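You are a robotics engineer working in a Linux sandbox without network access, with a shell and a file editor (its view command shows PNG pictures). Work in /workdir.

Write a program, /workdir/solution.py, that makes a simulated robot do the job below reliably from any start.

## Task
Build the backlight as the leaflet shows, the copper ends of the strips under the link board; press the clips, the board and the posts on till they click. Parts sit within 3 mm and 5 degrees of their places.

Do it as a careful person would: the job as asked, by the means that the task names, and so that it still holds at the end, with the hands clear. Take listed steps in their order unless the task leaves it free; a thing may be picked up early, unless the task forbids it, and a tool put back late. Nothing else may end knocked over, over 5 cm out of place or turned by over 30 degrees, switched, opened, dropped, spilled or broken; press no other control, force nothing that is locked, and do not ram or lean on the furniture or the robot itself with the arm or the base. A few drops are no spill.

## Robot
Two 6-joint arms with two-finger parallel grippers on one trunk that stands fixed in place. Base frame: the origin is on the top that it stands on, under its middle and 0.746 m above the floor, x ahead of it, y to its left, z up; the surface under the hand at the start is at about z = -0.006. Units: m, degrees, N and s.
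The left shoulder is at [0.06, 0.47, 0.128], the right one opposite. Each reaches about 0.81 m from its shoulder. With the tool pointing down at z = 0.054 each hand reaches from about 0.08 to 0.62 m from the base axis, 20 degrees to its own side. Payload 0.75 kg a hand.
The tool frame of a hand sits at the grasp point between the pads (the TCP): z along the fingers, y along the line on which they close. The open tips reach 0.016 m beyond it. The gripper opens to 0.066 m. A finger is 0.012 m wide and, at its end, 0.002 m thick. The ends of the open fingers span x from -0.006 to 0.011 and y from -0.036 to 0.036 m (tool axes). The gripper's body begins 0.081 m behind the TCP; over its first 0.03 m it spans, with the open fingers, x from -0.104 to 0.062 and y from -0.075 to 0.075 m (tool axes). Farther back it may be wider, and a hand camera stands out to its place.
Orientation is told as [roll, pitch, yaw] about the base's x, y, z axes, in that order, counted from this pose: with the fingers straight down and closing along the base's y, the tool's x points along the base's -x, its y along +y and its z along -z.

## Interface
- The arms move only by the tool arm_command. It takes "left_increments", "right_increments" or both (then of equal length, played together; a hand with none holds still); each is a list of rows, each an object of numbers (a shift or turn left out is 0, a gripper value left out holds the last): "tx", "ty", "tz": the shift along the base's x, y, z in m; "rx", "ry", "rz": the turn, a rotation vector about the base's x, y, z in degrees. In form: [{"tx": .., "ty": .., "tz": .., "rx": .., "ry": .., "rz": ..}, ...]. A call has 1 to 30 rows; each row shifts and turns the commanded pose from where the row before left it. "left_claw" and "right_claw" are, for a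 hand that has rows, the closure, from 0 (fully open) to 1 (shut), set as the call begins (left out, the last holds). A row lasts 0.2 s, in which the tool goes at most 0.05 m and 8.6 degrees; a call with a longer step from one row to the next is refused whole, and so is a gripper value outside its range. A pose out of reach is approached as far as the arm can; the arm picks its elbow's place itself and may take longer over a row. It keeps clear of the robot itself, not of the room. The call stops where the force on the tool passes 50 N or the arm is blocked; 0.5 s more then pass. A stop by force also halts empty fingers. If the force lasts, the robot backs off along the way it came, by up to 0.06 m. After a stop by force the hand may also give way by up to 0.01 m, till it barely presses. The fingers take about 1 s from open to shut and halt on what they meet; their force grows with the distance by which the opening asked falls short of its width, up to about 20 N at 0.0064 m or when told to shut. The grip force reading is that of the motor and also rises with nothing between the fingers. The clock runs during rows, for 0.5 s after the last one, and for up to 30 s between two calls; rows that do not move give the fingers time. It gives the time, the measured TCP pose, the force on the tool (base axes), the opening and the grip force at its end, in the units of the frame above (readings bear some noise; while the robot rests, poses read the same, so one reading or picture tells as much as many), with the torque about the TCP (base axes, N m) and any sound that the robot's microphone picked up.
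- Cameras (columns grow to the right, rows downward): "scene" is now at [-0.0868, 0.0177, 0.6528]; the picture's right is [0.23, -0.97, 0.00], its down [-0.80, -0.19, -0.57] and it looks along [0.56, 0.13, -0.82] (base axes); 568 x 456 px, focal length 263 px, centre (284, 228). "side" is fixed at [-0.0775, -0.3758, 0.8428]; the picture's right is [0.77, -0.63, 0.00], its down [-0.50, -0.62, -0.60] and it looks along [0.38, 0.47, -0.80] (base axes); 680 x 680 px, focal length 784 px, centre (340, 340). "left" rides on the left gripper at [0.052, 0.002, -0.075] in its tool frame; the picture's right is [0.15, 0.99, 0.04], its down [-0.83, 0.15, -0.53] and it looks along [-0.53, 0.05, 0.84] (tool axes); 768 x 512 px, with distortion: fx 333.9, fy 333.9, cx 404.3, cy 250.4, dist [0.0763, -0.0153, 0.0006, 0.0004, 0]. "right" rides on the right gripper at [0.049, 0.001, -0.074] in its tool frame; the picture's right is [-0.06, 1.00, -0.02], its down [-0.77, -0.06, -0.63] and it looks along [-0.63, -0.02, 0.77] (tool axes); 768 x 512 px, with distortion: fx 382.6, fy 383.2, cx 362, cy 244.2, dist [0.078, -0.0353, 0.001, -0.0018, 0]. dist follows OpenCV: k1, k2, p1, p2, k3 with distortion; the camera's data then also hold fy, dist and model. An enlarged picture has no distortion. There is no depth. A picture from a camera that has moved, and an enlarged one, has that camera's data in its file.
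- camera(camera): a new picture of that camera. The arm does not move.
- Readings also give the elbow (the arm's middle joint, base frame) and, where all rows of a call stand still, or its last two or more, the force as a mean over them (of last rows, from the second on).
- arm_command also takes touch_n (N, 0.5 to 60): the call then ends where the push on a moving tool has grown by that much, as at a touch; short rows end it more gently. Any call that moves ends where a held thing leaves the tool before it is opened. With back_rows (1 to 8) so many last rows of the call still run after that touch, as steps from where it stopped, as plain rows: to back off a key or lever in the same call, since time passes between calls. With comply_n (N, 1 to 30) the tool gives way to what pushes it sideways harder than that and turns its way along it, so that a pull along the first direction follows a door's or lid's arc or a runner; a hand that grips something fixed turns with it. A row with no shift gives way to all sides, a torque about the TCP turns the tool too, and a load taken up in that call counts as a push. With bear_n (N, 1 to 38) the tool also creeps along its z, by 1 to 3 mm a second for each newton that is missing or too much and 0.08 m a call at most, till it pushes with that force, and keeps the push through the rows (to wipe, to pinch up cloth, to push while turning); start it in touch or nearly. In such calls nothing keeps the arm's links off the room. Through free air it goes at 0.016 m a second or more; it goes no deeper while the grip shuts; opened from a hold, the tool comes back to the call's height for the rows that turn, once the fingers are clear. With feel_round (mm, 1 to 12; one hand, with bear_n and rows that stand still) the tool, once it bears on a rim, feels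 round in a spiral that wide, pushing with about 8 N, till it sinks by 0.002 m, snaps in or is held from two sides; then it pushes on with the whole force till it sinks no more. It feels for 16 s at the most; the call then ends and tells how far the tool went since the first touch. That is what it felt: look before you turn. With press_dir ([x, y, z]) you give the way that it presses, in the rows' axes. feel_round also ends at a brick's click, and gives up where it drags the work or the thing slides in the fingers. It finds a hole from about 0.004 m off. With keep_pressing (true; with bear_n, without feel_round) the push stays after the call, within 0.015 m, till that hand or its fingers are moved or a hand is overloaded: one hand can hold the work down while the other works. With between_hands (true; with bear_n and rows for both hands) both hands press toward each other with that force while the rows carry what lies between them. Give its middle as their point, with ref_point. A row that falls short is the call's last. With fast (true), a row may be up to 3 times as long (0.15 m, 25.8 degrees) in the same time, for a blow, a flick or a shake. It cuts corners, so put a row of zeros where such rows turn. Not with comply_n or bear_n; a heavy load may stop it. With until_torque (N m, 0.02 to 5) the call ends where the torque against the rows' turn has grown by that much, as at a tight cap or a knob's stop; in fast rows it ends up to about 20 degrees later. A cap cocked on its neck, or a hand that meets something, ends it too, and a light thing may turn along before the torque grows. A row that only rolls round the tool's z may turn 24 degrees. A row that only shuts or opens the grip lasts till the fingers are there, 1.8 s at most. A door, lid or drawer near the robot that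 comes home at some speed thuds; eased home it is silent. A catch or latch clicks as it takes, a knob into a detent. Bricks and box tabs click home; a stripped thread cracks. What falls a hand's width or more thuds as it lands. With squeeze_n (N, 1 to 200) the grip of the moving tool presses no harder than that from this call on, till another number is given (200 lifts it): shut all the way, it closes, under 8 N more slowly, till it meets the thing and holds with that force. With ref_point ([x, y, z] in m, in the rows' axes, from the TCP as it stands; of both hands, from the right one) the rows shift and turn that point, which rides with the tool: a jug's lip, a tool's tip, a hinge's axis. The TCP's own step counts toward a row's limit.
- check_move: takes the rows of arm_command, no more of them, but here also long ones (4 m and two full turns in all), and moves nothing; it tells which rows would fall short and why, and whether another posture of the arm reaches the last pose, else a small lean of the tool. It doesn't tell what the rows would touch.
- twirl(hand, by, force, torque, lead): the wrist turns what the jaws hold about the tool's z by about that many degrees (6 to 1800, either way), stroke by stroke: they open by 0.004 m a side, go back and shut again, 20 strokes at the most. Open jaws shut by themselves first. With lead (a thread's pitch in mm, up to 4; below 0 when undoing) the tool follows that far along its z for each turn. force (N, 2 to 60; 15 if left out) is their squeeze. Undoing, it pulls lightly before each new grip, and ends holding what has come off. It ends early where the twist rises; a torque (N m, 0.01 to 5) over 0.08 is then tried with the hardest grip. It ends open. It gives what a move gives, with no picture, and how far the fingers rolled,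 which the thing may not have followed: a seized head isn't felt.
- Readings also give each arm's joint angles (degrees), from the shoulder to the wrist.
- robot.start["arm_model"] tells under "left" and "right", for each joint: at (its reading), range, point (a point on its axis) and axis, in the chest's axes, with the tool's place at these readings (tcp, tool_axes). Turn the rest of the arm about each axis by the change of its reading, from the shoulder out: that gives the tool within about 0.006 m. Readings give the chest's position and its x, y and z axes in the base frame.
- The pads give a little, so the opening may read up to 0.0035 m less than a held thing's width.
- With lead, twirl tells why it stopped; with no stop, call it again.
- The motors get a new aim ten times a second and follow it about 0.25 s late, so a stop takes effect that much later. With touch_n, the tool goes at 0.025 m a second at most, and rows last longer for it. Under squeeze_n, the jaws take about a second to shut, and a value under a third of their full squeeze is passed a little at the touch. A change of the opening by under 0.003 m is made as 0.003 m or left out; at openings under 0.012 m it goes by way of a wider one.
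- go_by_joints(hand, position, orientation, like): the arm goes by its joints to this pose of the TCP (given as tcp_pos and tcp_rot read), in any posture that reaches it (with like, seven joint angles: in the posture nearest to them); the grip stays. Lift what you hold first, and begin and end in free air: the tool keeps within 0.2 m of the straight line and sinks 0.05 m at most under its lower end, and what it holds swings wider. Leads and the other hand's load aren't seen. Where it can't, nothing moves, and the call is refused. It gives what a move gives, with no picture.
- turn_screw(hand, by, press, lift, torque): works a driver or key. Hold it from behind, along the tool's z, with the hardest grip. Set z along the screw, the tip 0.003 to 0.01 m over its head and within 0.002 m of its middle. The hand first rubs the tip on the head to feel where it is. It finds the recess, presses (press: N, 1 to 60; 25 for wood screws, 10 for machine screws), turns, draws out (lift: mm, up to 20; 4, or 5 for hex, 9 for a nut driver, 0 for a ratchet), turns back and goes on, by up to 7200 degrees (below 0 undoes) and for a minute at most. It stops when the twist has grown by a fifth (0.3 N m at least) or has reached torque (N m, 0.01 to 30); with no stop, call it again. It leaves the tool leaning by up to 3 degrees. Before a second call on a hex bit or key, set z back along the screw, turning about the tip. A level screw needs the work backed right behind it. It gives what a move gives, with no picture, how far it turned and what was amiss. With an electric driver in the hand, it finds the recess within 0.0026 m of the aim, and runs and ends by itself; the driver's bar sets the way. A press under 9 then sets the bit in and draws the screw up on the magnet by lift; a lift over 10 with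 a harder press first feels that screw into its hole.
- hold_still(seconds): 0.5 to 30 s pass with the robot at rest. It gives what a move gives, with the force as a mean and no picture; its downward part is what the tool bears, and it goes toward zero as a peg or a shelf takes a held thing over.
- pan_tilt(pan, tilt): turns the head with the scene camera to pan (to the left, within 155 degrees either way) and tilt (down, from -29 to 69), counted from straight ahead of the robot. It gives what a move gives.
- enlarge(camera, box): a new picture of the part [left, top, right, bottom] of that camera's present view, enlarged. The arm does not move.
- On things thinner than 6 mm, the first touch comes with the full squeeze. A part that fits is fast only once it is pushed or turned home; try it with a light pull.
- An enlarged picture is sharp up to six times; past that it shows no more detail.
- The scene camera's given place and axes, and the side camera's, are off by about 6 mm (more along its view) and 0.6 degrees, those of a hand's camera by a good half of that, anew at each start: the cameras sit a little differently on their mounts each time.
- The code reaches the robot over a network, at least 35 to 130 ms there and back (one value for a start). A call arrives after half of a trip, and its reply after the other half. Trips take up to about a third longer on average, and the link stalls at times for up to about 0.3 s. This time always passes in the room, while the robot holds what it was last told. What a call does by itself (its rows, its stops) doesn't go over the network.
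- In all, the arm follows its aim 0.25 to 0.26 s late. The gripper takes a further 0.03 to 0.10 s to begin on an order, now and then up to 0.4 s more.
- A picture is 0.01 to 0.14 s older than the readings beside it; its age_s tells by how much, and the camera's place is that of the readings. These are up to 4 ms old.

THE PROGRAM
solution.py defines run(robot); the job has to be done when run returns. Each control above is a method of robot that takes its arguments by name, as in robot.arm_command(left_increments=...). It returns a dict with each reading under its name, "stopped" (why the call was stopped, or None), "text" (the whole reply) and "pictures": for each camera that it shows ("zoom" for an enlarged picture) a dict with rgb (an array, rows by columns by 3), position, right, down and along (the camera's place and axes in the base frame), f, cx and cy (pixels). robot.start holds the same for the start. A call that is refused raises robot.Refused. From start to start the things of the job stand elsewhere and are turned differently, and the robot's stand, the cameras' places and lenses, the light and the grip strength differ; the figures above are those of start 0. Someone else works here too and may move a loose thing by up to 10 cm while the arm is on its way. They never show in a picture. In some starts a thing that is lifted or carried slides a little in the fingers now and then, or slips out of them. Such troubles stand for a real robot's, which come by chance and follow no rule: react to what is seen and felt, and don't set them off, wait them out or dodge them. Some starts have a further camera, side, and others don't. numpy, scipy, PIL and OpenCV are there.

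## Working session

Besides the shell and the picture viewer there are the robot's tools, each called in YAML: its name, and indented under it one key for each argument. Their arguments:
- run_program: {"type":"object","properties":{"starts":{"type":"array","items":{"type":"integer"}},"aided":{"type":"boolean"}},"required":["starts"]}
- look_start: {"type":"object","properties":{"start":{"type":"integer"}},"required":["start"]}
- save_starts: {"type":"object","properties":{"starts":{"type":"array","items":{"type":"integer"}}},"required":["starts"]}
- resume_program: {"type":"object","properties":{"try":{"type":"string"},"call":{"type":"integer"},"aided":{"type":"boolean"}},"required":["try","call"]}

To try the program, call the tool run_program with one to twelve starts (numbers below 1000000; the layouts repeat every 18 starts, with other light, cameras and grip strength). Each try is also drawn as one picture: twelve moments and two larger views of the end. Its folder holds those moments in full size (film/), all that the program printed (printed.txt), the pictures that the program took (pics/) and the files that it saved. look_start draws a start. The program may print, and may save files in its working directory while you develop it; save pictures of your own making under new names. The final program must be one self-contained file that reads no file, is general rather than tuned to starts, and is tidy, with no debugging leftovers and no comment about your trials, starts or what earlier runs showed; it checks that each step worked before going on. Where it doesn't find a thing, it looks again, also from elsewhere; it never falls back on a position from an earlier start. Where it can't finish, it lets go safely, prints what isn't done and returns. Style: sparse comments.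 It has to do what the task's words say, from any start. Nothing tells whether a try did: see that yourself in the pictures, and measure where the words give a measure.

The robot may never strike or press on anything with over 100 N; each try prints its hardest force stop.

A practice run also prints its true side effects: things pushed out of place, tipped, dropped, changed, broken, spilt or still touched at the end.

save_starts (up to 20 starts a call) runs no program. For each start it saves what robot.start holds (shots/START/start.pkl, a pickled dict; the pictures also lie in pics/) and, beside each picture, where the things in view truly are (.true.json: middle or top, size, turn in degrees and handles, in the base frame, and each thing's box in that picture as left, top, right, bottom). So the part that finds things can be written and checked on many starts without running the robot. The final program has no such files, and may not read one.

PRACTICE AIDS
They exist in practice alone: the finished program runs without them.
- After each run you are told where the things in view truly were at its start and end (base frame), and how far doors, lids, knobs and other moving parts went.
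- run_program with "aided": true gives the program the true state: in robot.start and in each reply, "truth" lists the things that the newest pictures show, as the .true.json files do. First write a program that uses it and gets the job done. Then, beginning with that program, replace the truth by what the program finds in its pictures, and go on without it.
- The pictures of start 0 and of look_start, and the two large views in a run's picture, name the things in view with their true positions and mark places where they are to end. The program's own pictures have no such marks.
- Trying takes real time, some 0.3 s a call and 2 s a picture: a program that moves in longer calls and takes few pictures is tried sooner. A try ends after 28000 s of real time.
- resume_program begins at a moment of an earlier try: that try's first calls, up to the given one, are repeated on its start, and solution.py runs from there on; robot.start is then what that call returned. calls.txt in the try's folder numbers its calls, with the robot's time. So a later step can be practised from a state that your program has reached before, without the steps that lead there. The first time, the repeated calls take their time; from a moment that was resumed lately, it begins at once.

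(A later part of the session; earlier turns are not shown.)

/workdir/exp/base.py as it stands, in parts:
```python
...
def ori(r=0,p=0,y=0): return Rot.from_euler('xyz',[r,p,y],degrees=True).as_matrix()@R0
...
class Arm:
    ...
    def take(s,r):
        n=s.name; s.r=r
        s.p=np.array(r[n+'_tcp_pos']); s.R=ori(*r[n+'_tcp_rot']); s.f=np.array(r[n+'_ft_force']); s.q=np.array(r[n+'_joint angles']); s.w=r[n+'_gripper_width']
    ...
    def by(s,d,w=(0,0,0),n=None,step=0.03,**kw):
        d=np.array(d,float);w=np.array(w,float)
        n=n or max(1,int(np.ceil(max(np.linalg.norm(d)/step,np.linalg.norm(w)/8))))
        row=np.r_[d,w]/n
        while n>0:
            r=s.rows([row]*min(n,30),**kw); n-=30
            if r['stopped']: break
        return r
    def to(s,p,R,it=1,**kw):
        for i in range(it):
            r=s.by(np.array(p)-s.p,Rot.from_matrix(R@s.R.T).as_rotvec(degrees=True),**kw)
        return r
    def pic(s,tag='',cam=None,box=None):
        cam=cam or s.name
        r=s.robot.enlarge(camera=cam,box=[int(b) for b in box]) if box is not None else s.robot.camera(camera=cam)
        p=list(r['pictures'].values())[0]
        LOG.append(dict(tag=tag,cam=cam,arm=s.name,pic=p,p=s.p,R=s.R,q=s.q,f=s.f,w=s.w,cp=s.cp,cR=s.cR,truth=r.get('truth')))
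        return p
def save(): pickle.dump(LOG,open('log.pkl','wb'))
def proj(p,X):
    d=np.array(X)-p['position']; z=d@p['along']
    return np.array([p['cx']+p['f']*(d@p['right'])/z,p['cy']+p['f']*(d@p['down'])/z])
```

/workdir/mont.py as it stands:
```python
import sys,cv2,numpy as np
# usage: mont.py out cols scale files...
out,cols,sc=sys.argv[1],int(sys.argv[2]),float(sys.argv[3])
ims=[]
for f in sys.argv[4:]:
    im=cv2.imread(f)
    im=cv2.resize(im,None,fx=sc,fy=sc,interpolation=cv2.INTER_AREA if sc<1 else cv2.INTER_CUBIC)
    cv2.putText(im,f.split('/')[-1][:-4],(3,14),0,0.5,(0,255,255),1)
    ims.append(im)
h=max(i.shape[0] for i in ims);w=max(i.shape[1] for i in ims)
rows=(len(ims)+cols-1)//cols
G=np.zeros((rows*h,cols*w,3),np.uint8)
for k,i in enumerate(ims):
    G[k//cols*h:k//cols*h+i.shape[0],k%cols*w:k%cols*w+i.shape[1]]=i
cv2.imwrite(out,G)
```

run_program:
  starts: [0]
  aided: true

```text
start 0: the program ran to its end; ended at 66 s after 89 calls; force stops 0; side effects: none; picture: runs/003_start0/film.png
truly, at the start (base frame, m): backlight pan middle [0.283, 0.109, 0.008], turned -154.0 degrees; backlight strip middle [0.348, 0.429, 0.012], turned -176.0 degrees; backlight strip middle [0.346, 0.385, 0.012], turned -173.0 degrees; backlight strip middle [0.367, 0.33, 0.012], turned -163.0 degrees; black strip clip middle [0.254, -0.13, 0.006], turned 130.0 degrees; black strip clip middle [0.273, -0.177, 0.006], turned 80.0 degrees; black strip clip middle [0.218, -0.197, 0.006], turned -140.0 degrees; black strip clip middle [0.33, -0.144, 0.006], turned -161.0 degrees; black strip clip middle [0.301, -0.179, 0.006], turned 114.0 degrees; black strip clip middle [0.319, -0.219, 0.006], turned -1.0 degrees; white diffuser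 post middle [0.363, -0.164, 0.013], turned 87.0 degrees; white diffuser post middle [0.352, -0.193, 0.013], turned -118.0 degrees; white diffuser post middle [0.344, -0.231, 0.013], turned 166.0 degrees; white diffuser post middle [0.444, -0.235, 0.005], turned -112.0 degrees; white diffuser post middle [0.385, -0.212, 0.005], turned -81.0 degrees; green link board middle [0.304, -0.271, 0.01], turned 73.0 degrees
truly, at the end (base frame, m): backlight pan middle [0.283, 0.109, 0.008], turned -154.0 degrees; backlight strip middle [0.348, 0.429, 0.012], turned -176.0 degrees; backlight strip middle [0.346, 0.385, 0.012], turned -173.0 degrees; backlight strip middle [0.367, 0.33, 0.012], turned -163.0 degrees; black strip clip middle [0.254, -0.13, 0.006], turned 130.0 degrees; black strip clip middle [0.273, -0.177, 0.006], turned 80.0 degrees; black strip clip middle [0.218, -0.197, 0.006], turned -140.0 degrees; black strip clip middle [0.33, -0.144, 0.006], turned -161.0 degrees; black strip clip middle [0.301, -0.179, 0.006], turned 114.0 degrees; black strip clip middle [0.319, -0.219, 0.006], turned -1.0 degrees; white diffuser post middle [0.363, -0.164, 0.013], turned 87.0 degrees; white diffuser post middle [0.352, -0.193, 0.013], turned -118.0 degrees; white diffuser post middle [0.344, -0.231, 0.013], turned 166.0 degrees; white diffuser post middle [0.444, -0.235, 0.005], turned -112.0 degrees; white diffuser post middle [0.385, -0.212, 0.005], turned -81.0 degrees; green link board middle [0.304, -0.271, 0.01], turned 73.0 degrees
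3  1.3 -0.8] 45.3
1 1 [0.2199 0.3907 0.1704] [0.2507 0.0818 0.0643] [-2.5, 0.6, 37.3] [ 71.5  64.4   0.   14.   -1.8 103.5  33.8] [ 2.9  3.4 -1.8] 45.8
1 -1 [0.2199 0.3897 0.1704] [0.2496 0.0811 0.0671] [-2.6, 0.6, 37.3] [ 71.6  64.1   0.   14.3  -1.8 103.7  33.9] [ 0.4 -1.6 -2.1] 47.3
1 -1 [0.2199 0.3887 0.1704] [0.2496 0.0811 0.0672] [-2.6, 0.6, 37.3] [ 71.6  64.1   0.   14.2  -1.8 103.7  33.9] [ 1.1 -1.3 -2.4] 47.8
1 -1 [0.2199 0.3877 0.1704] [0.2496 0.0805 0.0644] [-2.6, 0.7, 37.3] [ 71.6  62.1   0.   18.7  -1.8 101.3  33.9] [ 2.5  7.6 -0.7] 49.2
1 -1 [0.2199 0.3867 0.1704] [0.2496 0.0802 0.0645] [-2.6, 0.6, 37.4] [ 71.6  61.4   0.   20.   -1.8 100.6  33.9] [ 4.2 10.2 -0.8] 49.7
1 -1 [0.2199 0.3857 0.1704] [0.2492 0.0794 0.0653] [-2.5, 0.5, 37.4] [71.6 60.4  0.  21.9 -1.8 99.6 33.9] [ 4.2 11.5 -0.1] 51.1
1 -1 [0.2199 0.3847 0.1704] [0.2491 0.0783 0.0643] [-2.6, 0.6, 37.4] [71.6 59.7  0.  23.5 -1.8 98.8 33.9] [ 5.1 12.2 -0.3] 51.7
2 1 [0.2199 0.3847 0.1714] [0.249  0.078  0.0643] [-2.6, 0.7, 37.4] [71.6 59.7  0.  23.4 -1.8 99.  33.9] [ 2.2  7.4 -1.3] 53.1
2 1 [0.2199 0.3847 0.1724] [0.2489 0.0778 0.0645] [-2.7, 0.7, 37.4] [71.6 59.7  0.  23.4 -1.8 99.1 33.9] [ 1.8  7.4 -2.3] 53.8
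2 1 [0.2199 0.3847 0.1734] [0.2489 0.0778 0.0666] [-2.6, 0.6, 37.4] [71.6 59.5  0.  23.5 -1.8 99.  33.9] [ 4.  10.4 -0.6] 55.1
2 1 [0.2199 0.3847 0.1744] [0.2486 0.0772 0.0667] [-2.7, 0.8, 37.4] [71.6 59.5  0.  23.3 -1.8 99.4 33.9] [ 1.4  2.4 -2.3] 55.7
2 1 [0.2199 0.3847 0.1754] [0.2485 0.077  0.0714] [-2.7, 0.7, 37.4] [ 71.6  59.7   0.   22.2  -1.8 100.3  33.9] [-1.6 -4.5 -2.2] 57.0
2 1 [0.2199 0.3847 0.1764] [0.2486 0.0775 0.0747] [-2.5, 0.5, 37.4] [ 71.6  59.8   0.   21.4  -1.8 100.8  33.9] [-1.8 -4.  -2.4] 57.6
2 -1 [0.2199 0.3847 0.1754] [0.2491 0.0784 0.0746] [-2.4, 0.3, 37.4] [ 71.6  59.6   0.   21.6  -1.8 100.4  33.9] [3.4 7.4 0.8] 59.0
2 -1 [0.2199 0.3847 0.1744] [0.2491 0.0784 0.0746] [-2.4, 0.3, 37.4] [ 71.6  59.7   0.   21.5  -1.8 100.4  33.9] [1.  3.4 0.3] 59.5
2 -1 [0.2199 0.3847 0.1734] [0.2487 0.078  0.068 ] [-2.6, 0.6, 37.4] [71.6 59.5  0.  23.1 -1.8 99.3 33.9] [ 4.6 10.5 -0.3] 60.9
2 -1 [0.2199 0.3847 0.1724] [0.2487 0.0782 0.0671] [-2.5, 0.5, 37.4] [71.6 59.4  0.  23.4 -1.8 99.1 33.9] [ 4.1 12.2  0. ] 61.4
2 -1 [0.2199 0.3847 0.1714] [0.2487 0.0782 0.0657] [-2.6, 0.6, 37.4] [71.6 59.4  0.  23.8 -1.8 98.8 33.9] [ 4.5 12.3 -0.1] 62.8
2 -1 [0.2199 0.3847 0.1704] [0.2487 0.0778 0.0649] [-2.6, 0.6, 37.4] [71.6 59.4  0.  24.  -1.8 98.6 33.9] [ 3.6 12.5 -0.3] 63.3
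```

```bash
cd /workdir; head -30 runs/003_start0/printed.txt | cut -c1-220; ls runs/003_start0 runs/003_start0/pics | grep -v json | tr '\n' ' '
```

```text
/workdir/runs/003_start0 2
[0.25, 0.08, 0.2] (0, 0, 0) [0.2569 0.021  0.2188] [-0.7, 0.1, 0.1] [ 68.2  48.7   0.   14.2  -0.1 117.9  68.1] [-0.7 -4.3 -1.2] 11.653638362884521
[0.17, 0.05, 0.15] (0, 0, 26) [0.1691 0.0504 0.14  ] [-0.5, 0.6, 25.3] [78.1 38.9  0.  48.2  0.2 93.7 52.8] [ 2.6 11.1  1. ] 13.572608470916748
[0.17, 0.05, 0.07] (0, 0, 26) [0.1686 0.0477 0.0754] [0.4, 0.0, 26.4] [78.1 38.2  0.  61.7  0.2 79.8 51.6] [1.2 6.6 1.4] 15.11260199546814
[0.3, 0.12, 0.07] (0, 0, 26) [0.2439 0.0903 0.0736] [0.5, -0.2, 26.3] [ 71.7  63.8   0.   13.5   0.3 102.3  45.4] [-1.4 -3.1  0. ] 16.941343069076538
[0.3, 0.03, 0.15] (0, 0, 90) [0.3011 0.0341 0.1374] [2.5, 1.2, 89.6] [ 63.8  53.7   0.   21.    1.8 107.5 -25.3] [ 1.   2.6 -1.1] 19.307612657546997
[0.33, 0.05, 0.1] (0, 0, 116) [0.3194 0.0428 0.1204] [0.7, -0.9, 110.1] [ 62.8  59.1   0.   13.6   1.1 107.3 -47. ] [-2.3 -0.8  0.6] 21.164366960525513
[0.38, 0.1, 0.12] (0, 0, 170) [0.3208 0.0435 0.1116] [1.1, -0.7, 110.6] [ 62.7  59.7   0.   14.2   1.3 106.5 -47.7] [ 1.   3.8 -0.6] 22.6023907661438
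[0.25, 0.08, 0.2] (0, 20, 30) [0.3208 0.0431 0.1103] [1.2, -0.4, 110.1] [ 62.7  59.7   0.   14.4   1.2 106.5 -47.2] [ 2.1  3.6 -1.3] 24.028802633285522
[0.25, 0.15, 0.15] (0, 0, -60) [0.3195 0.0424 0.1221] [0.5, -0.6, 100.6] [ 62.8  58.8   0.   13.9   0.8 107.2 -37.6] [-1.7 -3.6 -0.1] 25.811280488967896
0 1 [0.2209 0.3847 0.1704] [0.2508 0.0819 0.0783] [-1.9, -0.3, 37.4] [ 71.5  63.2   0.   13.7  -1.8 104.   33.7] [-0.8 -3.2  1. ] 29.9
0 1 [0.2219 0.3847 0.1704] [0.2508 0.0818 0.0786] [-1.9, -0.3, 37.4] [ 71.5  63.2   0.   13.6  -1.8 104.   33.7] [-1.5 -3.4  0.6] 30.4
0 1 [0.2229 0.3847 0.1704] [0.2508 0.0819 0.0787] [-1.9, -0.3, 37.4] [ 71.5  63.3   0.   13.5  -1.8 104.1  33.7] [-0.5 -2.3 -0.1] 31.9
0 1 [0.2239 0.3847 0.1704] [0.2508 0.0818 0.0787] [-1.9, -0.3, 37.4] [ 71.5  63.3   0.   13.5  -1.8 104.1  33.7] [-1.5 -3.2  0.8] 32.5
0 1 [0.2249 0.3847 0.1704] [0.2508 0.0818 0.0781] [-2.0, -0.3, 37.4] [ 71.5  63.5   0.   13.2  -1.8 104.2  33.7] [-0.8 -2.2  1.2] 33.8
0 1 [0.2259 0.3847 0.1704] [0.2508 0.0818 0.0781] [-2.0, -0.3, 37.4] [ 71.5  63.5   0.   13.2  -1.8 104.2  33.6] [-0.2 -1.6  0.5] 34.3
0 -1 [0.2249 0.3847 0.1704] [0.251  0.0825 0.0766] [-1.9, -0.3, 37.5] [ 71.5  63.8   0.   12.9  -1.8 104.2  33.6] [ 0.   0.6 -0.7] 35.8
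0 -1 [0.2239 0.3847 0.1704] [0.2507 0.0824 0.0751] [-2.0, -0.2, 37.5] [ 71.5  63.9   0.   13.   -1.8 104.1  33.6] [-0.7  1.5  0.8] 36.3
0 -1 [0.2229 0.3847 0.1704] [0.2508 0.082  0.0771] [-2.0, -0.2, 37.4] [ 71.5  63.5   0.   13.5  -1.8 104.   33.6] [-0.9 -2.4  0.3] 37.6
0 -1 [0.2219 0.3847 0.1704] [0.2507 0.0819 0.0786] [-1.9, -0.3, 37.4] [ 71.5  63.4   0.   13.3  -1.8 104.2  33.6] [-0.4 -1.9  0.2] 38.1
0 -1 [0.2209 0.3847 0.1704] [0.2507 0.0819 0.0786] [-1.9, -0.3, 37.4] [ 71.5  63.5   0.   13.   -1.8 104.3  33.6] [-0.5 -0.5  1.1] 39.4
0 -1 [0.2199 0.3847 0.1704] [0.2507 0.0818 0.0735] [-2.1, 0.0, 37.4] [ 71.5  64.    0.   13.1  -1.8 104.2  33.7] [1.4 1.3 0.4] 39.9
1 1 [0.2199 0.3857 0.1704] [0.2508 0.0821 0.0734] [-2.1, -0.1, 37.4] [ 71.5  64.    0.   13.1  -1.8 104.   33.7] [ 1.3  0.5 -0.2] 41.4
1 1 [0.2199 0.3867 0.1704] [0.2508 0.0821 0.0734] [-2.1, -0.1, 37.4] [ 71.5  64.    0.   13.1  -1.8 104.   33.7] [ 1.3  1.1 -0.4] 41.9
1 1 [0.2199 0.3877 0.1704] [0.2507 0.082  0.0722] [-2.2, 0.0, 37.3] [ 71.5  64.1   0.   13.2  -1.8 104.   33.8] [ 0.9  2.6 -0.4] 43.4
1 1 [0.2199 0.3887 0.1704] [0.2507 0.082  0.0722] [-2.2, 0.0, 37.3] [ 71.5  64.1   0.   13.2  -1.8 104.   33.8] [ 1.   1.8 -0.2] 43.9
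1 1 [0.2199 0.3897 0.1704] [0.2507 0.082  0.0722] [-2.2, 0.0, 37.3] [ 71.5  64.1   0.   13.2  -1.8 104.   33.8] [ 1.3  1.3 -0.8] 45.3
1 1 [0.2199 0.3907 0.1704] [0.2507 0.0818 0.0643] [-2.5, 0.6, 37.3] [ 71.5  64.4   0.   14.   -1.8 103.5  33.8] [ 2.9  3.4 -1.8] 45.8
1 -1 [0.2199 0.3897 0.1704] [0.2496 0.0811 0.0671] [-2.6, 0.6, 37.3] [ 71.6  64.1   0.   14.3  -1.8 103.7  33.9] [ 0.4 -1.6 -2.1] 47.3
1 -1 [0.2199 0.3887 0.1704] [0.2496 0.0811 0.0672] [-2.6, 0.6, 37.3] [ 71.6  64.1   0.   14.2  -1.8 103.7  33.9] [ 1.1 -1.3 -2.4] 47.8
runs/003_start0: calls.txt film film.png log.pkl pics printed.txt solution.py  runs/003_start0/pics: 000_left.png 000_right.png 000_scene.png 000_side.png 002_left.png 004_left.png 007_left.png 009_zoom.png 010_zoom.png 013_right.png 015_right.png 017_right.png 019_right.png 022_right.png 024_right.png 026_right.png 028_right.png 030_right.png 033_right.png 036_right.png 039_right.png 043_right.png 046_right.png 049_right.png 053_right.png 056_right.png 059_right.png 063_right.png 066_right.png 069_right.png 073_right.png 076_right.png 079_right.png 083_right.png 086_right.png 089_right.png 093_right.png 095_right.png 097_right.png 100_right.png 
```

```bash
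cd /workdir; cd runs/003_start0/pics; python3 ../../../mont.py ../../../v/a.png 2 1 004_left.png 015_right.png 019_right.png 022_right.png; sed -n 10,32p ../calls.txt | tr '\n' ';'
```

```text
10 11.9 s arm_command;11 12.0 s camera;12 13.6 s arm_command;13 13.7 s camera;14 14.9 s arm_command;15 15.1 s camera;16 16.5 s arm_command;17 16.7 s camera;18 18.9 s arm_command;19 19.0 s camera;20 20.5 s arm_command;21 20.6 s camera;22 21.5 s arm_command;23 21.6 s camera;24 22.4 s arm_command;25 22.6 s camera;26 23.6 s arm_command;27 23.7 s camera;28 26.2 s arm_command;29 26.3 s camera;30 27.1 s arm_command;31 28.0 s arm_command;32 28.1 s camera;
```

View /workdir/v/a.png

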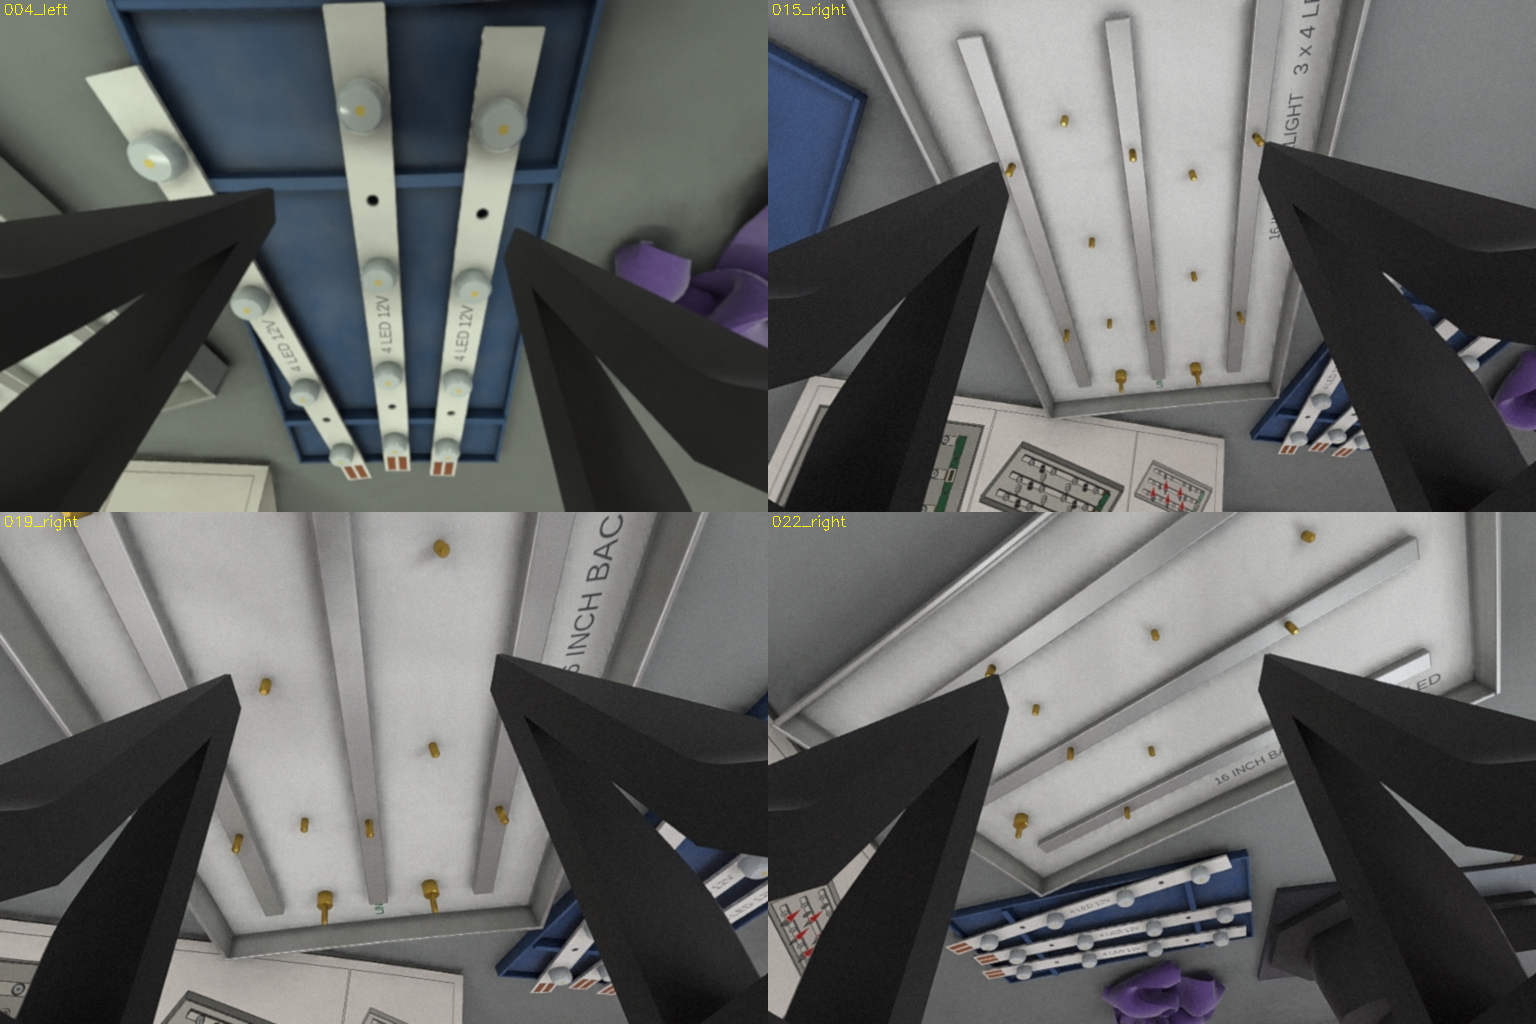

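```bash
cd /workdir; cat >> exp/base.py <<'E'
KNOWN=('t:','left_','right_','chest','head','left joints','right joints')
def extra(r): return [l for l in r['text'].split('\n') if not l.startswith(KNOWN)]
def zoom(A,X,half,tag):
    p=A.robot.start['pictures'][A.name]
    p0=np.array(A.robot.start[A.name+'_tcp_pos']);Rs=ori(*A.robot.start[A.name+'_tcp_rot'])
    u=proj(p,p0+Rs@A.R.T@(np.array(X)-A.p))
    u=np.clip(u,[1.5*half,half],[768-1.5*half,512-half])
    return A.pic(tag,box=[u[0]-1.5*half,u[1]-half,u[0]+1.5*half,u[1]+half])
E
cat > exp/e2.py <<'E'
def run(robot):
    t0=time.time()
    L=Arm(robot,'left');A=Arm(robot,'right')
    for pos,o in [([0.17,0.07,0.15],(0,0,26)),([0.27,0.11,0.08],(0,0,26)),([0.3,0.05,0.15],(0,0,116)),([0.4,0.16,0.15],(0,0,130)),([0.3,0.12,0.2],(0,0,30)),([0.25,0.17,0.15],(0,0,-64)),([0.38,0.16,0.15],(0,0,-154)),([0.3,0.12,0.07],(0,0,-154)),([0.28,0.12,0.07],(0,0,-64)),([0.3,0.12,0.2],(0,20,26))]:
        r=L.to(pos,ori(*o)); print(pos,o,L.p,L.r['left_tcp_rot'],L.q,L.f,extra(r)); L.pic('pan')
        p=L.pic('panz',box=[192,0,576,256]); print({k:v for k,v in p.items() if k in('f','cx','cy','fy')},p['rgb'].shape)
        p=L.pic('panz',box=[192,200,576,456])
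    L.to([0.40,0.17,0.045],ori(0,0,26),2); L.pic('pan'); L.pic('panz',box=[240,60,600,300])
    L.to([0.27,0.11,0.04],ori(0,0,26),2); L.pic('pan'); L.pic('panz',box=[300,270,540,430])
    L.to([0.24,0.09,0.07],ori(0,0,26),2); L.pic('step')
    c0=L.cp.copy();p0=L.p.copy()
    for ax in range(3):
        for sg in (1,-1):
            for k in range(6):
                d=np.zeros(3);d[ax]=sg*0.001
                L.by(d); print(ax,sg,(L.cp-c0)*1000,(L.p-p0)*1000,L.r['left_tcp_rot'],L.q,L.f)
                if k%2: L.pic('step')
    L.to([0.30,0.30,0.1],ori(0,0,0))
    L.to([0.42,0.36,0.05],ori(0,0,0),2); L.pic('strip'); L.pic('strip',box=[250,100,550,300])
    L.to([0.44,0.29,0.05],ori(0,0,90),2); L.pic('strip'); zoom(L,[0.44,0.36,0.01],70,'strip')
    L.to([0.33,0.35,0.2],ori(0,0,0))
    A.to([0.19,-0.13,0.05],ori(),2); zoom(A,[0.254,-0.13,0.006],50,'clip')
    A.to([0.254,-0.13,0.035],ori(),2); zoom(A,[0.254,-0.13,0.006],70,'clip')
    A.to([0.29,-0.164,0.05],ori(),2); zoom(A,[0.363,-0.164,0.013],60,'post')
    A.to([0.385,-0.212,0.06],ori(),2); zoom(A,[0.385,-0.212,0.005],60,'post')
    A.to([0.385,-0.212,0.06],ori(0,0,-20),2); zoom(A,[0.444,-0.235,0.005],50,'post')
    A.to([0.32,-0.22,0.06],ori(0,0,-107),2); zoom(A,[0.304,-0.271,0.01],120,'board')
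    A.to([0.30,-0.29,0.08],ori(0,0,-107),2); zoom(A,[0.304,-0.271,0.01],180,'board')
    save()
    print('.'*1800)
E
cat exp/base.py exp/e2.py > solution.py
```

```text
(no output)
```

run_program:
  starts: [0]
  aided: true

```text
start 0: the program ran to its end; ended at 101 s after 136 calls; force stops 0; side effects: none; picture: runs/004_start0/film.png
truly, at the start (base frame, m): backlight pan middle [0.283, 0.109, 0.008], turned -154.0 degrees; backlight strip middle [0.348, 0.429, 0.012], turned -176.0 degrees; backlight strip middle [0.346, 0.385, 0.012], turned -173.0 degrees; backlight strip middle [0.367, 0.33, 0.012], turned -163.0 degrees; black strip clip middle [0.254, -0.13, 0.006], turned 130.0 degrees; black strip clip middle [0.273, -0.177, 0.006], turned 80.0 degrees; black strip clip middle [0.218, -0.197, 0.006], turned -140.0 degrees; black strip clip middle [0.33, -0.144, 0.006], turned -161.0 degrees; black strip clip middle [0.301, -0.179, 0.006], turned 114.0 degrees; black strip clip middle [0.319, -0.219, 0.006], turned -1.0 degrees; white diffuser post middle [0.363, -0.164, 0.013], turned 87.0 degrees; white diffuser post middle [0.352, -0.193, 0.013], turned -118.0 degrees; white diffuser post middle [0.344, -0.231, 0.013], turned 166.0 degrees; white diffuser post middle [0.444, -0.235, 0.005], turned -112.0 degrees; white diffuser post middle [0.385, -0.212, 0.005], turned -81.0 degrees; green link board middle [0.304, -0.271, 0.01], turned 73.0 degrees
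truly, at the end (base frame, m): backlight pan middle [0.283, 0.109, 0.008], turned -154.0 degrees; backlight strip middle [0.348, 0.429, 0.012], turned -176.0 degrees; backlight strip middle [0.346, 0.385, 0.012], turned -173.0 degrees; backlight strip middle [0.367, 0.33, 0.012], turned -163.0 degrees; black strip clip middle [0.254, -0.13, 0.006], turned 130.0 degrees; black strip clip middle [0.273, -0.177, 0.006], turned 80.0 degrees; black strip clip middle [0.218, -0.197, 0.006], turned -140.0 degrees; black strip clip middle [0.33, -0.144, 0.006], turned -161.0 degrees; black strip clip middle [0.301, -0.179, 0.006], turned 114.0 degrees; black strip clip middle [0.319, -0.219, 0.006], turned -1.0 degrees; white diffuser post middle [0.363, -0.164, 0.013], turned 87.0 degrees; white diffuser post middle [0.352, -0.193, 0.013], turned -118.0 degrees; white diffuser post middle [0.344, -0.231, 0.013], turned 166.0 degrees; white diffuser post middle [0.444, -0.235, 0.005], turned -112.0 degrees; white diffuser post middle [0.385, -0.212, 0.005], turned -81.0 degrees; green link board middle [0.304, -0.271, 0.01], turned 73.0 degrees
 [-0.4, -0.2, 26.0] [64.6 17.1  0.  96.  -0.1 66.5 90.6] [-1.6  2.5 -1.7]
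2 -1 [0. 0. 5.] [2.4 0.1 8.6] [-0.4, -0.2, 26.0] [64.6 17.1  0.  96.  -0.1 66.5 90.6] [-0.6  3.3 -2.9]
2 -1 [0. 0. 4.] [2.4 0.1 8.6] [-0.4, -0.2, 26.0] [64.6 17.1  0.  96.  -0.1 66.5 90.6] [ 0.   2.9 -2. ]
2 -1 [0. 0. 3.] [ 3.1 -1.2  8.6] [-0.8, -0.2, 26.0] [64.6 17.1  0.  96.  -0.1 66.1 90.6] [0.6 0.5 0.3]
2 -1 [0. 0. 2.] [ 3.  -2.1  8.6] [-1.0, -0.1, 26.1] [64.6 17.1  0.  96.  -0.1 65.9 90.6] [ 0.5 -0.3 -0.4]
2 -1 [0. 0. 1.] [ 2.6 -2.6  8.3] [-1.1, 0.1, 26.1] [64.6 17.1  0.  96.   0.1 65.8 90.6] [-0.5 -0.6  1.3]
2 -1 [0. 0. 0.] [ 2.6 -2.7  8.3] [-1.1, 0.1, 26.1] [64.6 17.1  0.  96.   0.1 65.8 90.6] [-0.4 -0.5  0. ]
...............................................................................................................................................................................................................................................................................................................................................................................................................................................................................................................................................................................................................................................................................................................................................................................................................................................................................................................................................................................................................................................................................................................................................................................................................................................................................................................................................................................................................................................................................................................................................................................................................................................................................................................................................................................................................................................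.........................
```

```bash
cd /workdir; grep -v "^{" runs/004_start0/printed.txt | head -42 | cut -c1-250; sed -n 2p runs/004_start0/printed.txt; cd runs/004_start0/pics; python3 ../../../mont.py ../../../v/a.png 3 0.7 $(ls *zoom.png | sed -n '21,40p')
```

```text
[0.17, 0.07, 0.15] (0, 0, 26) [0.1714 0.0717 0.1503] [0.4, -1.0, 25.7] [ 74.8  12.2   0.   89.1  -0.9  79.2 100.6] [ 1.6 -7.3  0.3] []
[0.27, 0.11, 0.08] (0, 0, 26) [0.2677 0.1112 0.0885] [-0.9, -0.1, 26.4] [60.  14.8  0.  97.7  0.  66.6 86.3] [ 1.1 -1.4  3.4] []
[0.3, 0.05, 0.15] (0, 0, 116) [0.3    0.053  0.1422] [-0.3, -1.4, 114.5] [ 60.3  26.5   0.   68.8  -0.5  86.  174.8] [-3.9  6.6 -0.8] []
[0.4, 0.16, 0.15] (0, 0, 130) [0.4006 0.155  0.1449] [-0.2, -0.5, 131.6] [ 42.9  22.1   0.   75.3  -0.3  83.  174.4] [ 5.6 -5.2  0.9] []
[0.3, 0.12, 0.2] (0, 0, 30) [0.3006 0.1224 0.1968] [2.2, 2.3, 30.6] [54.3 14.2  0.  77.3  2.1 90.9 84.8] [ 0.9  0.7 -1.7] []
[0.25, 0.17, 0.15] (0, 0, -64) [0.2522 0.169  0.1595] [-2.4, 1.1, -64.1] [ 56.2   2.    0.  100.9   2.3  78.6  -8.4] [ 3.5 -4.9  1.3] []
[0.38, 0.16, 0.15] (0, 0, -154) [0.374  0.161  0.1496] [-1.2, -1.9, -154.4] [  43.9   18.2    0.    80.5    1.3   83.2 -110.7] [-5.2  3.8 -0.6] []
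[0.3, 0.12, 0.07] (0, 0, -154) [0.3037 0.1188 0.0741] [0.5, 0.4, -154.4] [ 55.4  18.3   0.   95.4  -0.4  65.8 -98.9] [ 1.  -0.9  2.5] []
[0.28, 0.12, 0.07] (0, 0, -64) [0.2811 0.1217 0.063 ] [0.7, 1.8, -64.2] [58.  18.   0.  98.2 -0.9 65.6 -5.9] [ 3.4 -4.2 -1. ] []
[0.3, 0.12, 0.2] (0, 20, 26) [0.2976 0.1172 0.1945] [2.7, 18.9, 26.5] [47.9 17.7  0.  74.7 17.6 95.3 74.4] [-0.5 -0.5 -2.9] []
0 1 [1. 0. 0.] [ 0.  -0.1  0.2] [0.0, -0.2, 26.0] [64.8 17.8  0.  96.7 -0.2 65.5 90.9] [-1.9  1.  -2.8]
0 1 [2. 0. 0.] [ 0.7 -1.3  2. ] [-0.2, -0.2, 25.9] [64.8 17.8  0.  96.4 -0.2 65.6 90.8] [-0.8  1.9 -2.5]
0 1 [3. 0. 0.] [ 1.  -1.3  2.1] [-0.2, -0.2, 25.9] [64.8 17.8  0.  96.3 -0.2 65.7 90.7] [-0.6  1.  -2.3]
0 1 [4. 0. 0.] [ 2.5 -1.9  3. ] [-0.4, -0.2, 25.9] [64.6 17.8  0.  96.1 -0.1 65.7 90.6] [-1.2  2.5 -1.5]
0 1 [5. 0. 0.] [ 2.8 -1.8  3. ] [-0.4, -0.2, 25.9] [64.6 17.7  0.  96.1 -0.1 65.7 90.5] [-2.3  2.2 -2. ]
0 1 [6. 0. 0.] [ 4.6 -1.2  3.3] [-0.4, -0.2, 25.9] [64.3 17.7  0.  96.1 -0.1 65.7 90.3] [-1.4  3.3 -1.5]
0 -1 [5. 0. 0.] [ 4.6 -1.1  3.3] [-0.4, -0.2, 25.9] [64.3 17.7  0.  96.1 -0.1 65.7 90.3] [-1.1  2.  -2.2]
0 -1 [4. 0. 0.] [ 4.6 -1.1  3.3] [-0.4, -0.2, 25.9] [64.3 17.7  0.  96.1 -0.1 65.8 90.3] [-1.5  1.3 -1.7]
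0 -1 [3. 0. 0.] [ 4.6 -1.2  3.3] [-0.4, -0.2, 25.9] [64.3 17.7  0.  96.1 -0.1 65.8 90.3] [-0.9  1.4 -2.1]
0 -1 [2. 0. 0.] [ 4.6 -1.2  3.3] [-0.4, -0.2, 25.9] [64.3 17.7  0.  96.1 -0.1 65.8 90.3] [-0.3  1.8 -1.7]
0 -1 [1. 0. 0.] [ 4.6 -1.2  3.3] [-0.4, -0.2, 26.0] [64.3 17.8  0.  96.1 -0.1 65.8 90.3] [ 1.5 -1.3 -0.6]
0 -1 [0. 0. 0.] [ 3.8 -1.3  3.4] [-0.4, -0.2, 26.0] [64.4 17.8  0.  96.1 -0.1 65.7 90.5] [ 2.  -2.3 -0.4]
1 1 [0. 1. 0.] [ 4.1 -2.1  3.5] [-0.7, -0.2, 26.0] [64.4 17.8  0.  96.1 -0.1 65.5 90.5] [ 2.4 -4.5 -1.5]
1 1 [0. 2. 0.] [ 3.9 -1.7  3.1] [-0.6, -0.2, 26.0] [64.4 17.7  0.  96.2 -0.1 65.4 90.5] [ 2.7 -6.2 -0.9]
1 1 [0. 3. 0.] [ 3.8 -1.4  3.7] [-0.7, -0.2, 26.0] [64.4 17.6  0.  96.3 -0.1 65.4 90.5] [ 3.  -5.1 -1.4]
1 1 [0. 4. 0.] [ 3.2 -0.2  3.4] [-0.6, -0.2, 26.0] [64.4 17.4  0.  96.6 -0.1 65.3 90.5] [ 2.6 -6.2  0.3]
1 1 [0. 5. 0.] [3.1 0.2 4.1] [-0.7, -0.2, 26.0] [64.4 17.2  0.  96.8 -0.1 65.3 90.5] [ 2.8 -7.1 -1.1]
1 1 [0. 6. 0.] [2.7 1.3 3.8] [-0.6, -0.2, 26.0] [64.4 17.1  0.  97.  -0.1 65.3 90.5] [ 3.4 -6.6 -0.1]
1 -1 [0. 5. 0.] [2.7 1.3 3.8] [-0.6, -0.2, 26.0] [64.4 17.1  0.  97.  -0.1 65.3 90.5] [ 2.6 -5.7 -0.7]
1 -1 [0. 4. 0.] [2.7 1.3 3.8] [-0.6, -0.2, 26.0] [64.4 17.1  0.  97.  -0.1 65.3 90.5] [ 1.5 -2.3 -0.9]
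1 -1 [0. 3. 0.] [2.6 1.4 3.8] [-0.6, -0.2, 26.0] [64.4 17.1  0.  97.  -0.1 65.3 90.5] [0.3 0.4 0.2]
1 -1 [0. 2. 0.] [2.5 1.6 3.8] [-0.5, -0.2, 26.0] [64.4 17.1  0.  97.  -0.1 65.4 90.5] [-0.5  2.  -2.5]
1 -1 [0. 1. 0.] [2.6 1.5 4. ] [-0.5, -0.2, 26.0] [64.4 17.1  0.  96.9 -0.1 65.5 90.5] [-1.3  3.3 -2.5]
1 -1 [0. 0. 0.] [2.6 0.2 5.3] [-0.7, -0.2, 26.0] [64.5 17.1  0.  96.7 -0.1 65.6 90.5] [-1.2  3.7 -1.9]
2 1 [0. 0. 1.] [2.6 0.  5.6] [-0.7, -0.2, 26.0] [64.5 17.1  0.  96.6 -0.1 65.6 90.6] [-1.5  4.3 -1.4]
2 1 [0. 0. 2.] [ 2.5 -0.3  6.5] [-0.7, -0.2, 26.0] [64.5 17.1  0.  96.4 -0.1 65.8 90.6] [-1.3  3.3 -1.2]
2 1 [0. 0. 3.] [ 2.4 -0.1  6.5] [-0.6, -0.2, 26.0] [64.5 17.1  0.  96.4 -0.1 65.9 90.6] [-0.3  2.1 -2.5]
2 1 [0. 0. 4.] [ 2.4 -0.1  7.2] [-0.5, -0.2, 26.0] [64.6 17.1  0.  96.2 -0.1 66.1 90.6] [-1.1  3.5 -2.2]
2 1 [0. 0. 5.] [2.2 0.2 7.2] [-0.5, -0.2, 26.0] [64.6 17.1  0.  96.2 -0.1 66.2 90.6] [-0.7  1.7 -2.4]
2 1 [0. 0. 6.] [2.4 0.1 8.6] [-0.4, -0.2, 26.0] [64.6 17.1  0.  96.  -0.1 66.5 90.6] [-1.6  2.5 -1.7]
2 -1 [0. 0. 5.] [2.4 0.1 8.6] [-0.4, -0.2, 26.0] [64.6 17.1  0.  96.  -0.1 66.5 90.6] [-0.6  3.3 -2.9]
2 -1 [0. 0. 4.] [2.4 0.1 8.6] [-0.4, -0.2, 26.0] [64.6 17.1  0.  96.  -0.1 66.5 90.6] [ 0.   2.9 -2. ]
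{'f': 683.2, 'cx': 423.2, 'cy': 497.7} (512, 768, 3)
```

View /workdir/v/a.png

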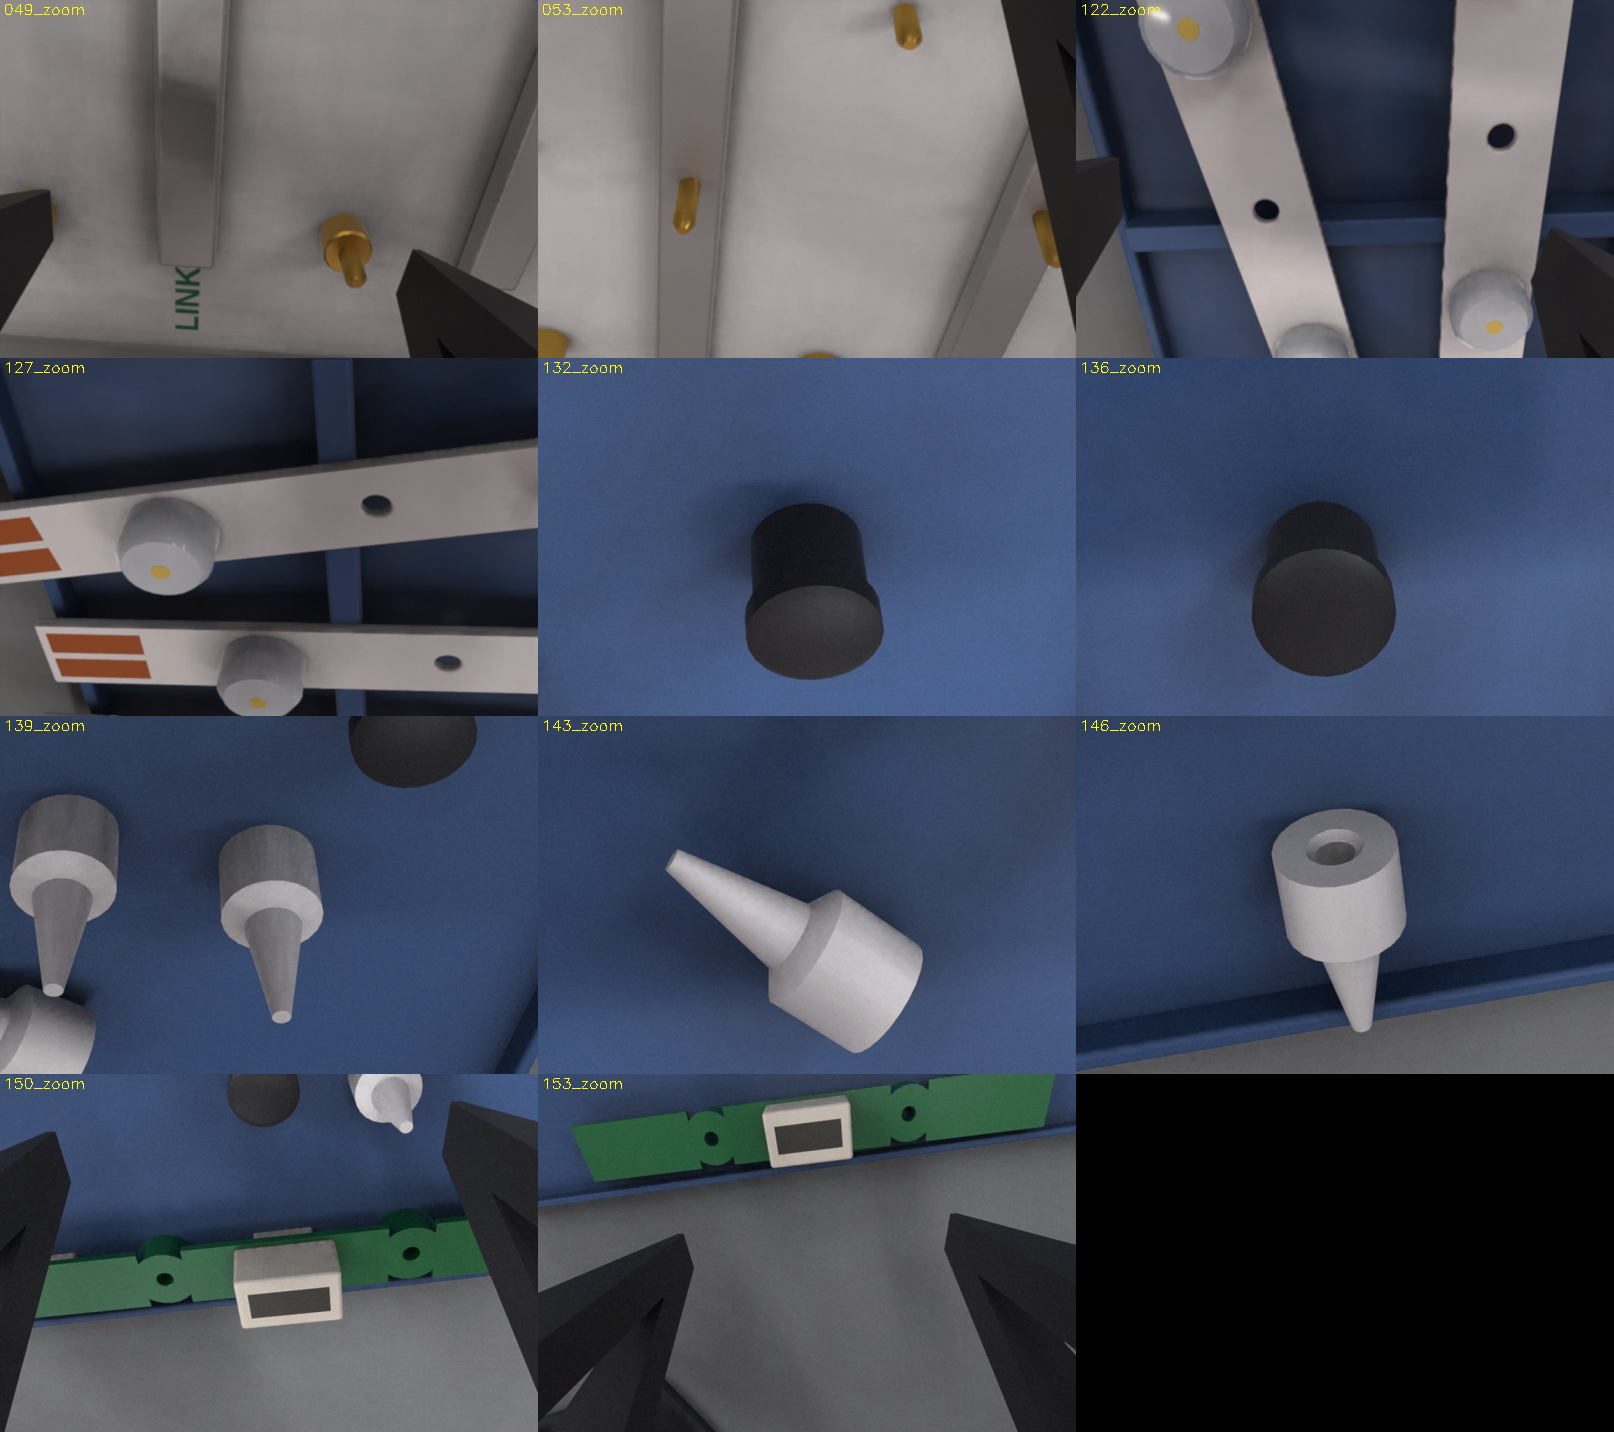

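```bash
cd /workdir; cat > exp/e3.py <<'E'
def run(robot):
    L=Arm(robot,'left');A=Arm(robot,'right')
    rng=np.random.default_rng(1)
    H=[]
    def both(dl,dr,n=1,still=0):
        mk=lambda d:[dict(zip(('tx','ty','tz','rx','ry','rz'),map(float,np.array(d)/n)))]*n+[{'tx':0.}]*still
        r=robot.arm_command(left_increments=mk(dl),right_increments=mk(dr))
        L.take(r);A.take(r)
        H.append((np.array(dl),np.array(dr),n,still,{k:v for k,v in r.items() if k not in('truth',)}))
    H.append((np.zeros(6),np.zeros(6),0,0,{k:v for k,v in robot.start.items() if k not in('truth','pictures')}))
    Z=np.zeros(6)
    both(Z,Z);both(Z,Z)
    both(np.r_[np.array([0.3,0.15,0.1])-L.p,0,0,0],np.r_[np.array([0.3,0.0,0.1])-A.p,0,0,0],10)
    for i in range(4): both(Z,Z)
    both(Z,Z,10);both(Z,Z,10)
    for ax in range(6):
        for sg in (1,-1,-1,1):
            for k in range(6 if ax<3 else 3):
                d=Z.copy();d[ax]=sg*(0.002 if ax<3 else 0.5)
                both(d,d)
            both(Z,Z)
    off=Z.copy()
    for k in range(70):
        s=rng.choice([0.3,1,2])
        new=np.r_[rng.normal(0,0.005*s,3),rng.normal(0,0.7*s,3)]+0.6*off
        both(new-off,new-off,rng.choice([2,2,5])); off=new
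        if k%3==0: both(Z,Z)
    pickle.dump(H,open('sysid.pkl','wb'))
E
cat exp/base.py exp/e3.py > solution.py
```

```text
(no output)
```

run_program:
  starts: [0,1]
  aided: true

```text
start 0: the program ran to its end; ended at 229 s after 235 calls; force stops 0; side effects: none; picture: runs/005_start0/film.png
truly, at the start (base frame, m): backlight pan middle [0.283, 0.109, 0.008], turned -154.0 degrees; backlight strip middle [0.348, 0.429, 0.012], turned -176.0 degrees; backlight strip middle [0.346, 0.385, 0.012], turned -173.0 degrees; backlight strip middle [0.367, 0.33, 0.012], turned -163.0 degrees; black strip clip middle [0.254, -0.13, 0.006], turned 130.0 degrees; black strip clip middle [0.273, -0.177, 0.006], turned 80.0 degrees; black strip clip middle [0.218, -0.197, 0.006], turned -140.0 degrees; black strip clip middle [0.33, -0.144, 0.006], turned -161.0 degrees; black strip clip middle [0.301, -0.179, 0.006], turned 114.0 degrees; black strip clip middle [0.319, -0.219, 0.006], turned -1.0 degrees; white diffuser post middle [0.363, -0.164, 0.013], turned 87.0 degrees; white diffuser post middle [0.352, -0.193, 0.013], turned -118.0 degrees; white diffuser post middle [0.344, -0.231, 0.013], turned 166.0 degrees; white diffuser post middle [0.444, -0.235, 0.005], turned -112.0 degrees; white diffuser post middle [0.385, -0.212, 0.005], turned -81.0 degrees; green link board middle [0.304, -0.271, 0.01], turned 73.0 degrees
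truly, at the end (base frame, m): backlight pan middle [0.283, 0.109, 0.008], turned -154.0 degrees; backlight strip middle [0.348, 0.429, 0.012], turned -176.0 degrees; backlight strip middle [0.346, 0.385, 0.012], turned -173.0 degrees; backlight strip middle [0.367, 0.33, 0.012], turned -163.0 degrees; black strip clip middle [0.254, -0.13, 0.006], turned 130.0 degrees; black strip clip middle [0.273, -0.177, 0.006], turned 80.0 degrees; black strip clip middle [0.218, -0.197, 0.006], turned -140.0 degrees; black strip clip middle [0.33, -0.144, 0.006], turned -161.0 degrees; black strip clip middle [0.301, -0.179, 0.006], turned 114.0 degrees; black strip clip middle [0.319, -0.219, 0.006], turned -1.0 degrees; white diffuser post middle [0.363, -0.164, 0.013], turned 87.0 degrees; white diffuser post middle [0.352, -0.193, 0.013], turned -118.0 degrees; white diffuser post middle [0.344, -0.231, 0.013], turned 166.0 degrees; white diffuser post middle [0.444, -0.235, 0.005], turned -112.0 degrees; white diffuser post middle [0.385, -0.212, 0.005], turned -81.0 degrees; green link board middle [0.304, -0.271, 0.01], turned 73.0 degrees

start 1: the program ran to its end; ended at 224 s after 235 calls; force stops 0; side effects: none; picture: runs/005_start1/film.png
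truly, at the start (base frame, m): backlight pan middle [0.292, 0.069, 0.006], turned -96.0 degrees; backlight strip middle [0.334, 0.392, 0.011], turned 175.0 degrees; backlight strip middle [0.333, 0.341, 0.011], turned 179.0 degrees; backlight strip middle [0.363, 0.297, 0.011], turned -178.0 degrees; black strip clip middle [0.178, -0.193, 0.004], turned 51.0 degrees; black strip clip middle [0.201, -0.329, 0.004], turned -77.0 degrees; black strip clip middle [0.257, -0.275, 0.004], turned -58.0 degrees; black strip clip middle [0.181, -0.308, 0.004], turned 140.0 degrees; black strip clip middle [0.273, -0.25, 0.004], turned 166.0 degrees; black strip clip middle [0.158, -0.324, 0.004], turned -113.0 degrees; white diffuser post middle [0.198, -0.244, 0.004], turned -77.0 degrees; white diffuser post middle [0.222, -0.184, 0.004], turned -90.0 degrees; white diffuser post middle [0.251, -0.312, 0.004], turned 175.0 degrees; white diffuser post middle [0.281, -0.365, 0.0], turned -64.0 degrees; white diffuser post middle [0.406, -0.33, 0.0], turned -78.0 degrees; green link board middle [0.246, -0.146, 0.001], turned -94.0 degrees
truly, at the end (base frame, m): backlight pan middle [0.292, 0.069, 0.006], turned -96.0 degrees; backlight strip middle [0.334, 0.392, 0.011], turned 175.0 degrees; backlight strip middle [0.333, 0.341, 0.011], turned 179.0 degrees; backlight strip middle [0.363, 0.297, 0.011], turned -178.0 degrees; black strip clip middle [0.178, -0.193, 0.004], turned 51.0 degrees; black strip clip middle [0.201, -0.329, 0.004], turned -77.0 degrees; black strip clip middle [0.257, -0.275, 0.004], turned -58.0 degrees; black strip clip middle [0.181, -0.308, 0.004], turned 140.0 degrees; black strip clip middle [0.273, -0.25, 0.004], turned 166.0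 degrees; black strip clip middle [0.158, -0.324, 0.004], turned -113.0 degrees; white diffuser post middle [0.198, -0.244, 0.004], turned -77.0 degrees; white diffuser post middle [0.222, -0.184, 0.004], turned -90.0 degrees; white diffuser post middle [0.251, -0.312, 0.004], turned 175.0 degrees; white diffuser post middle [0.281, -0.365, 0.0], turned -64.0 degrees; white diffuser post middle [0.406, -0.33, 0.0], turned -78.0 degrees; green link board middle [0.246, -0.146, 0.001], turned -94.0 degrees
```

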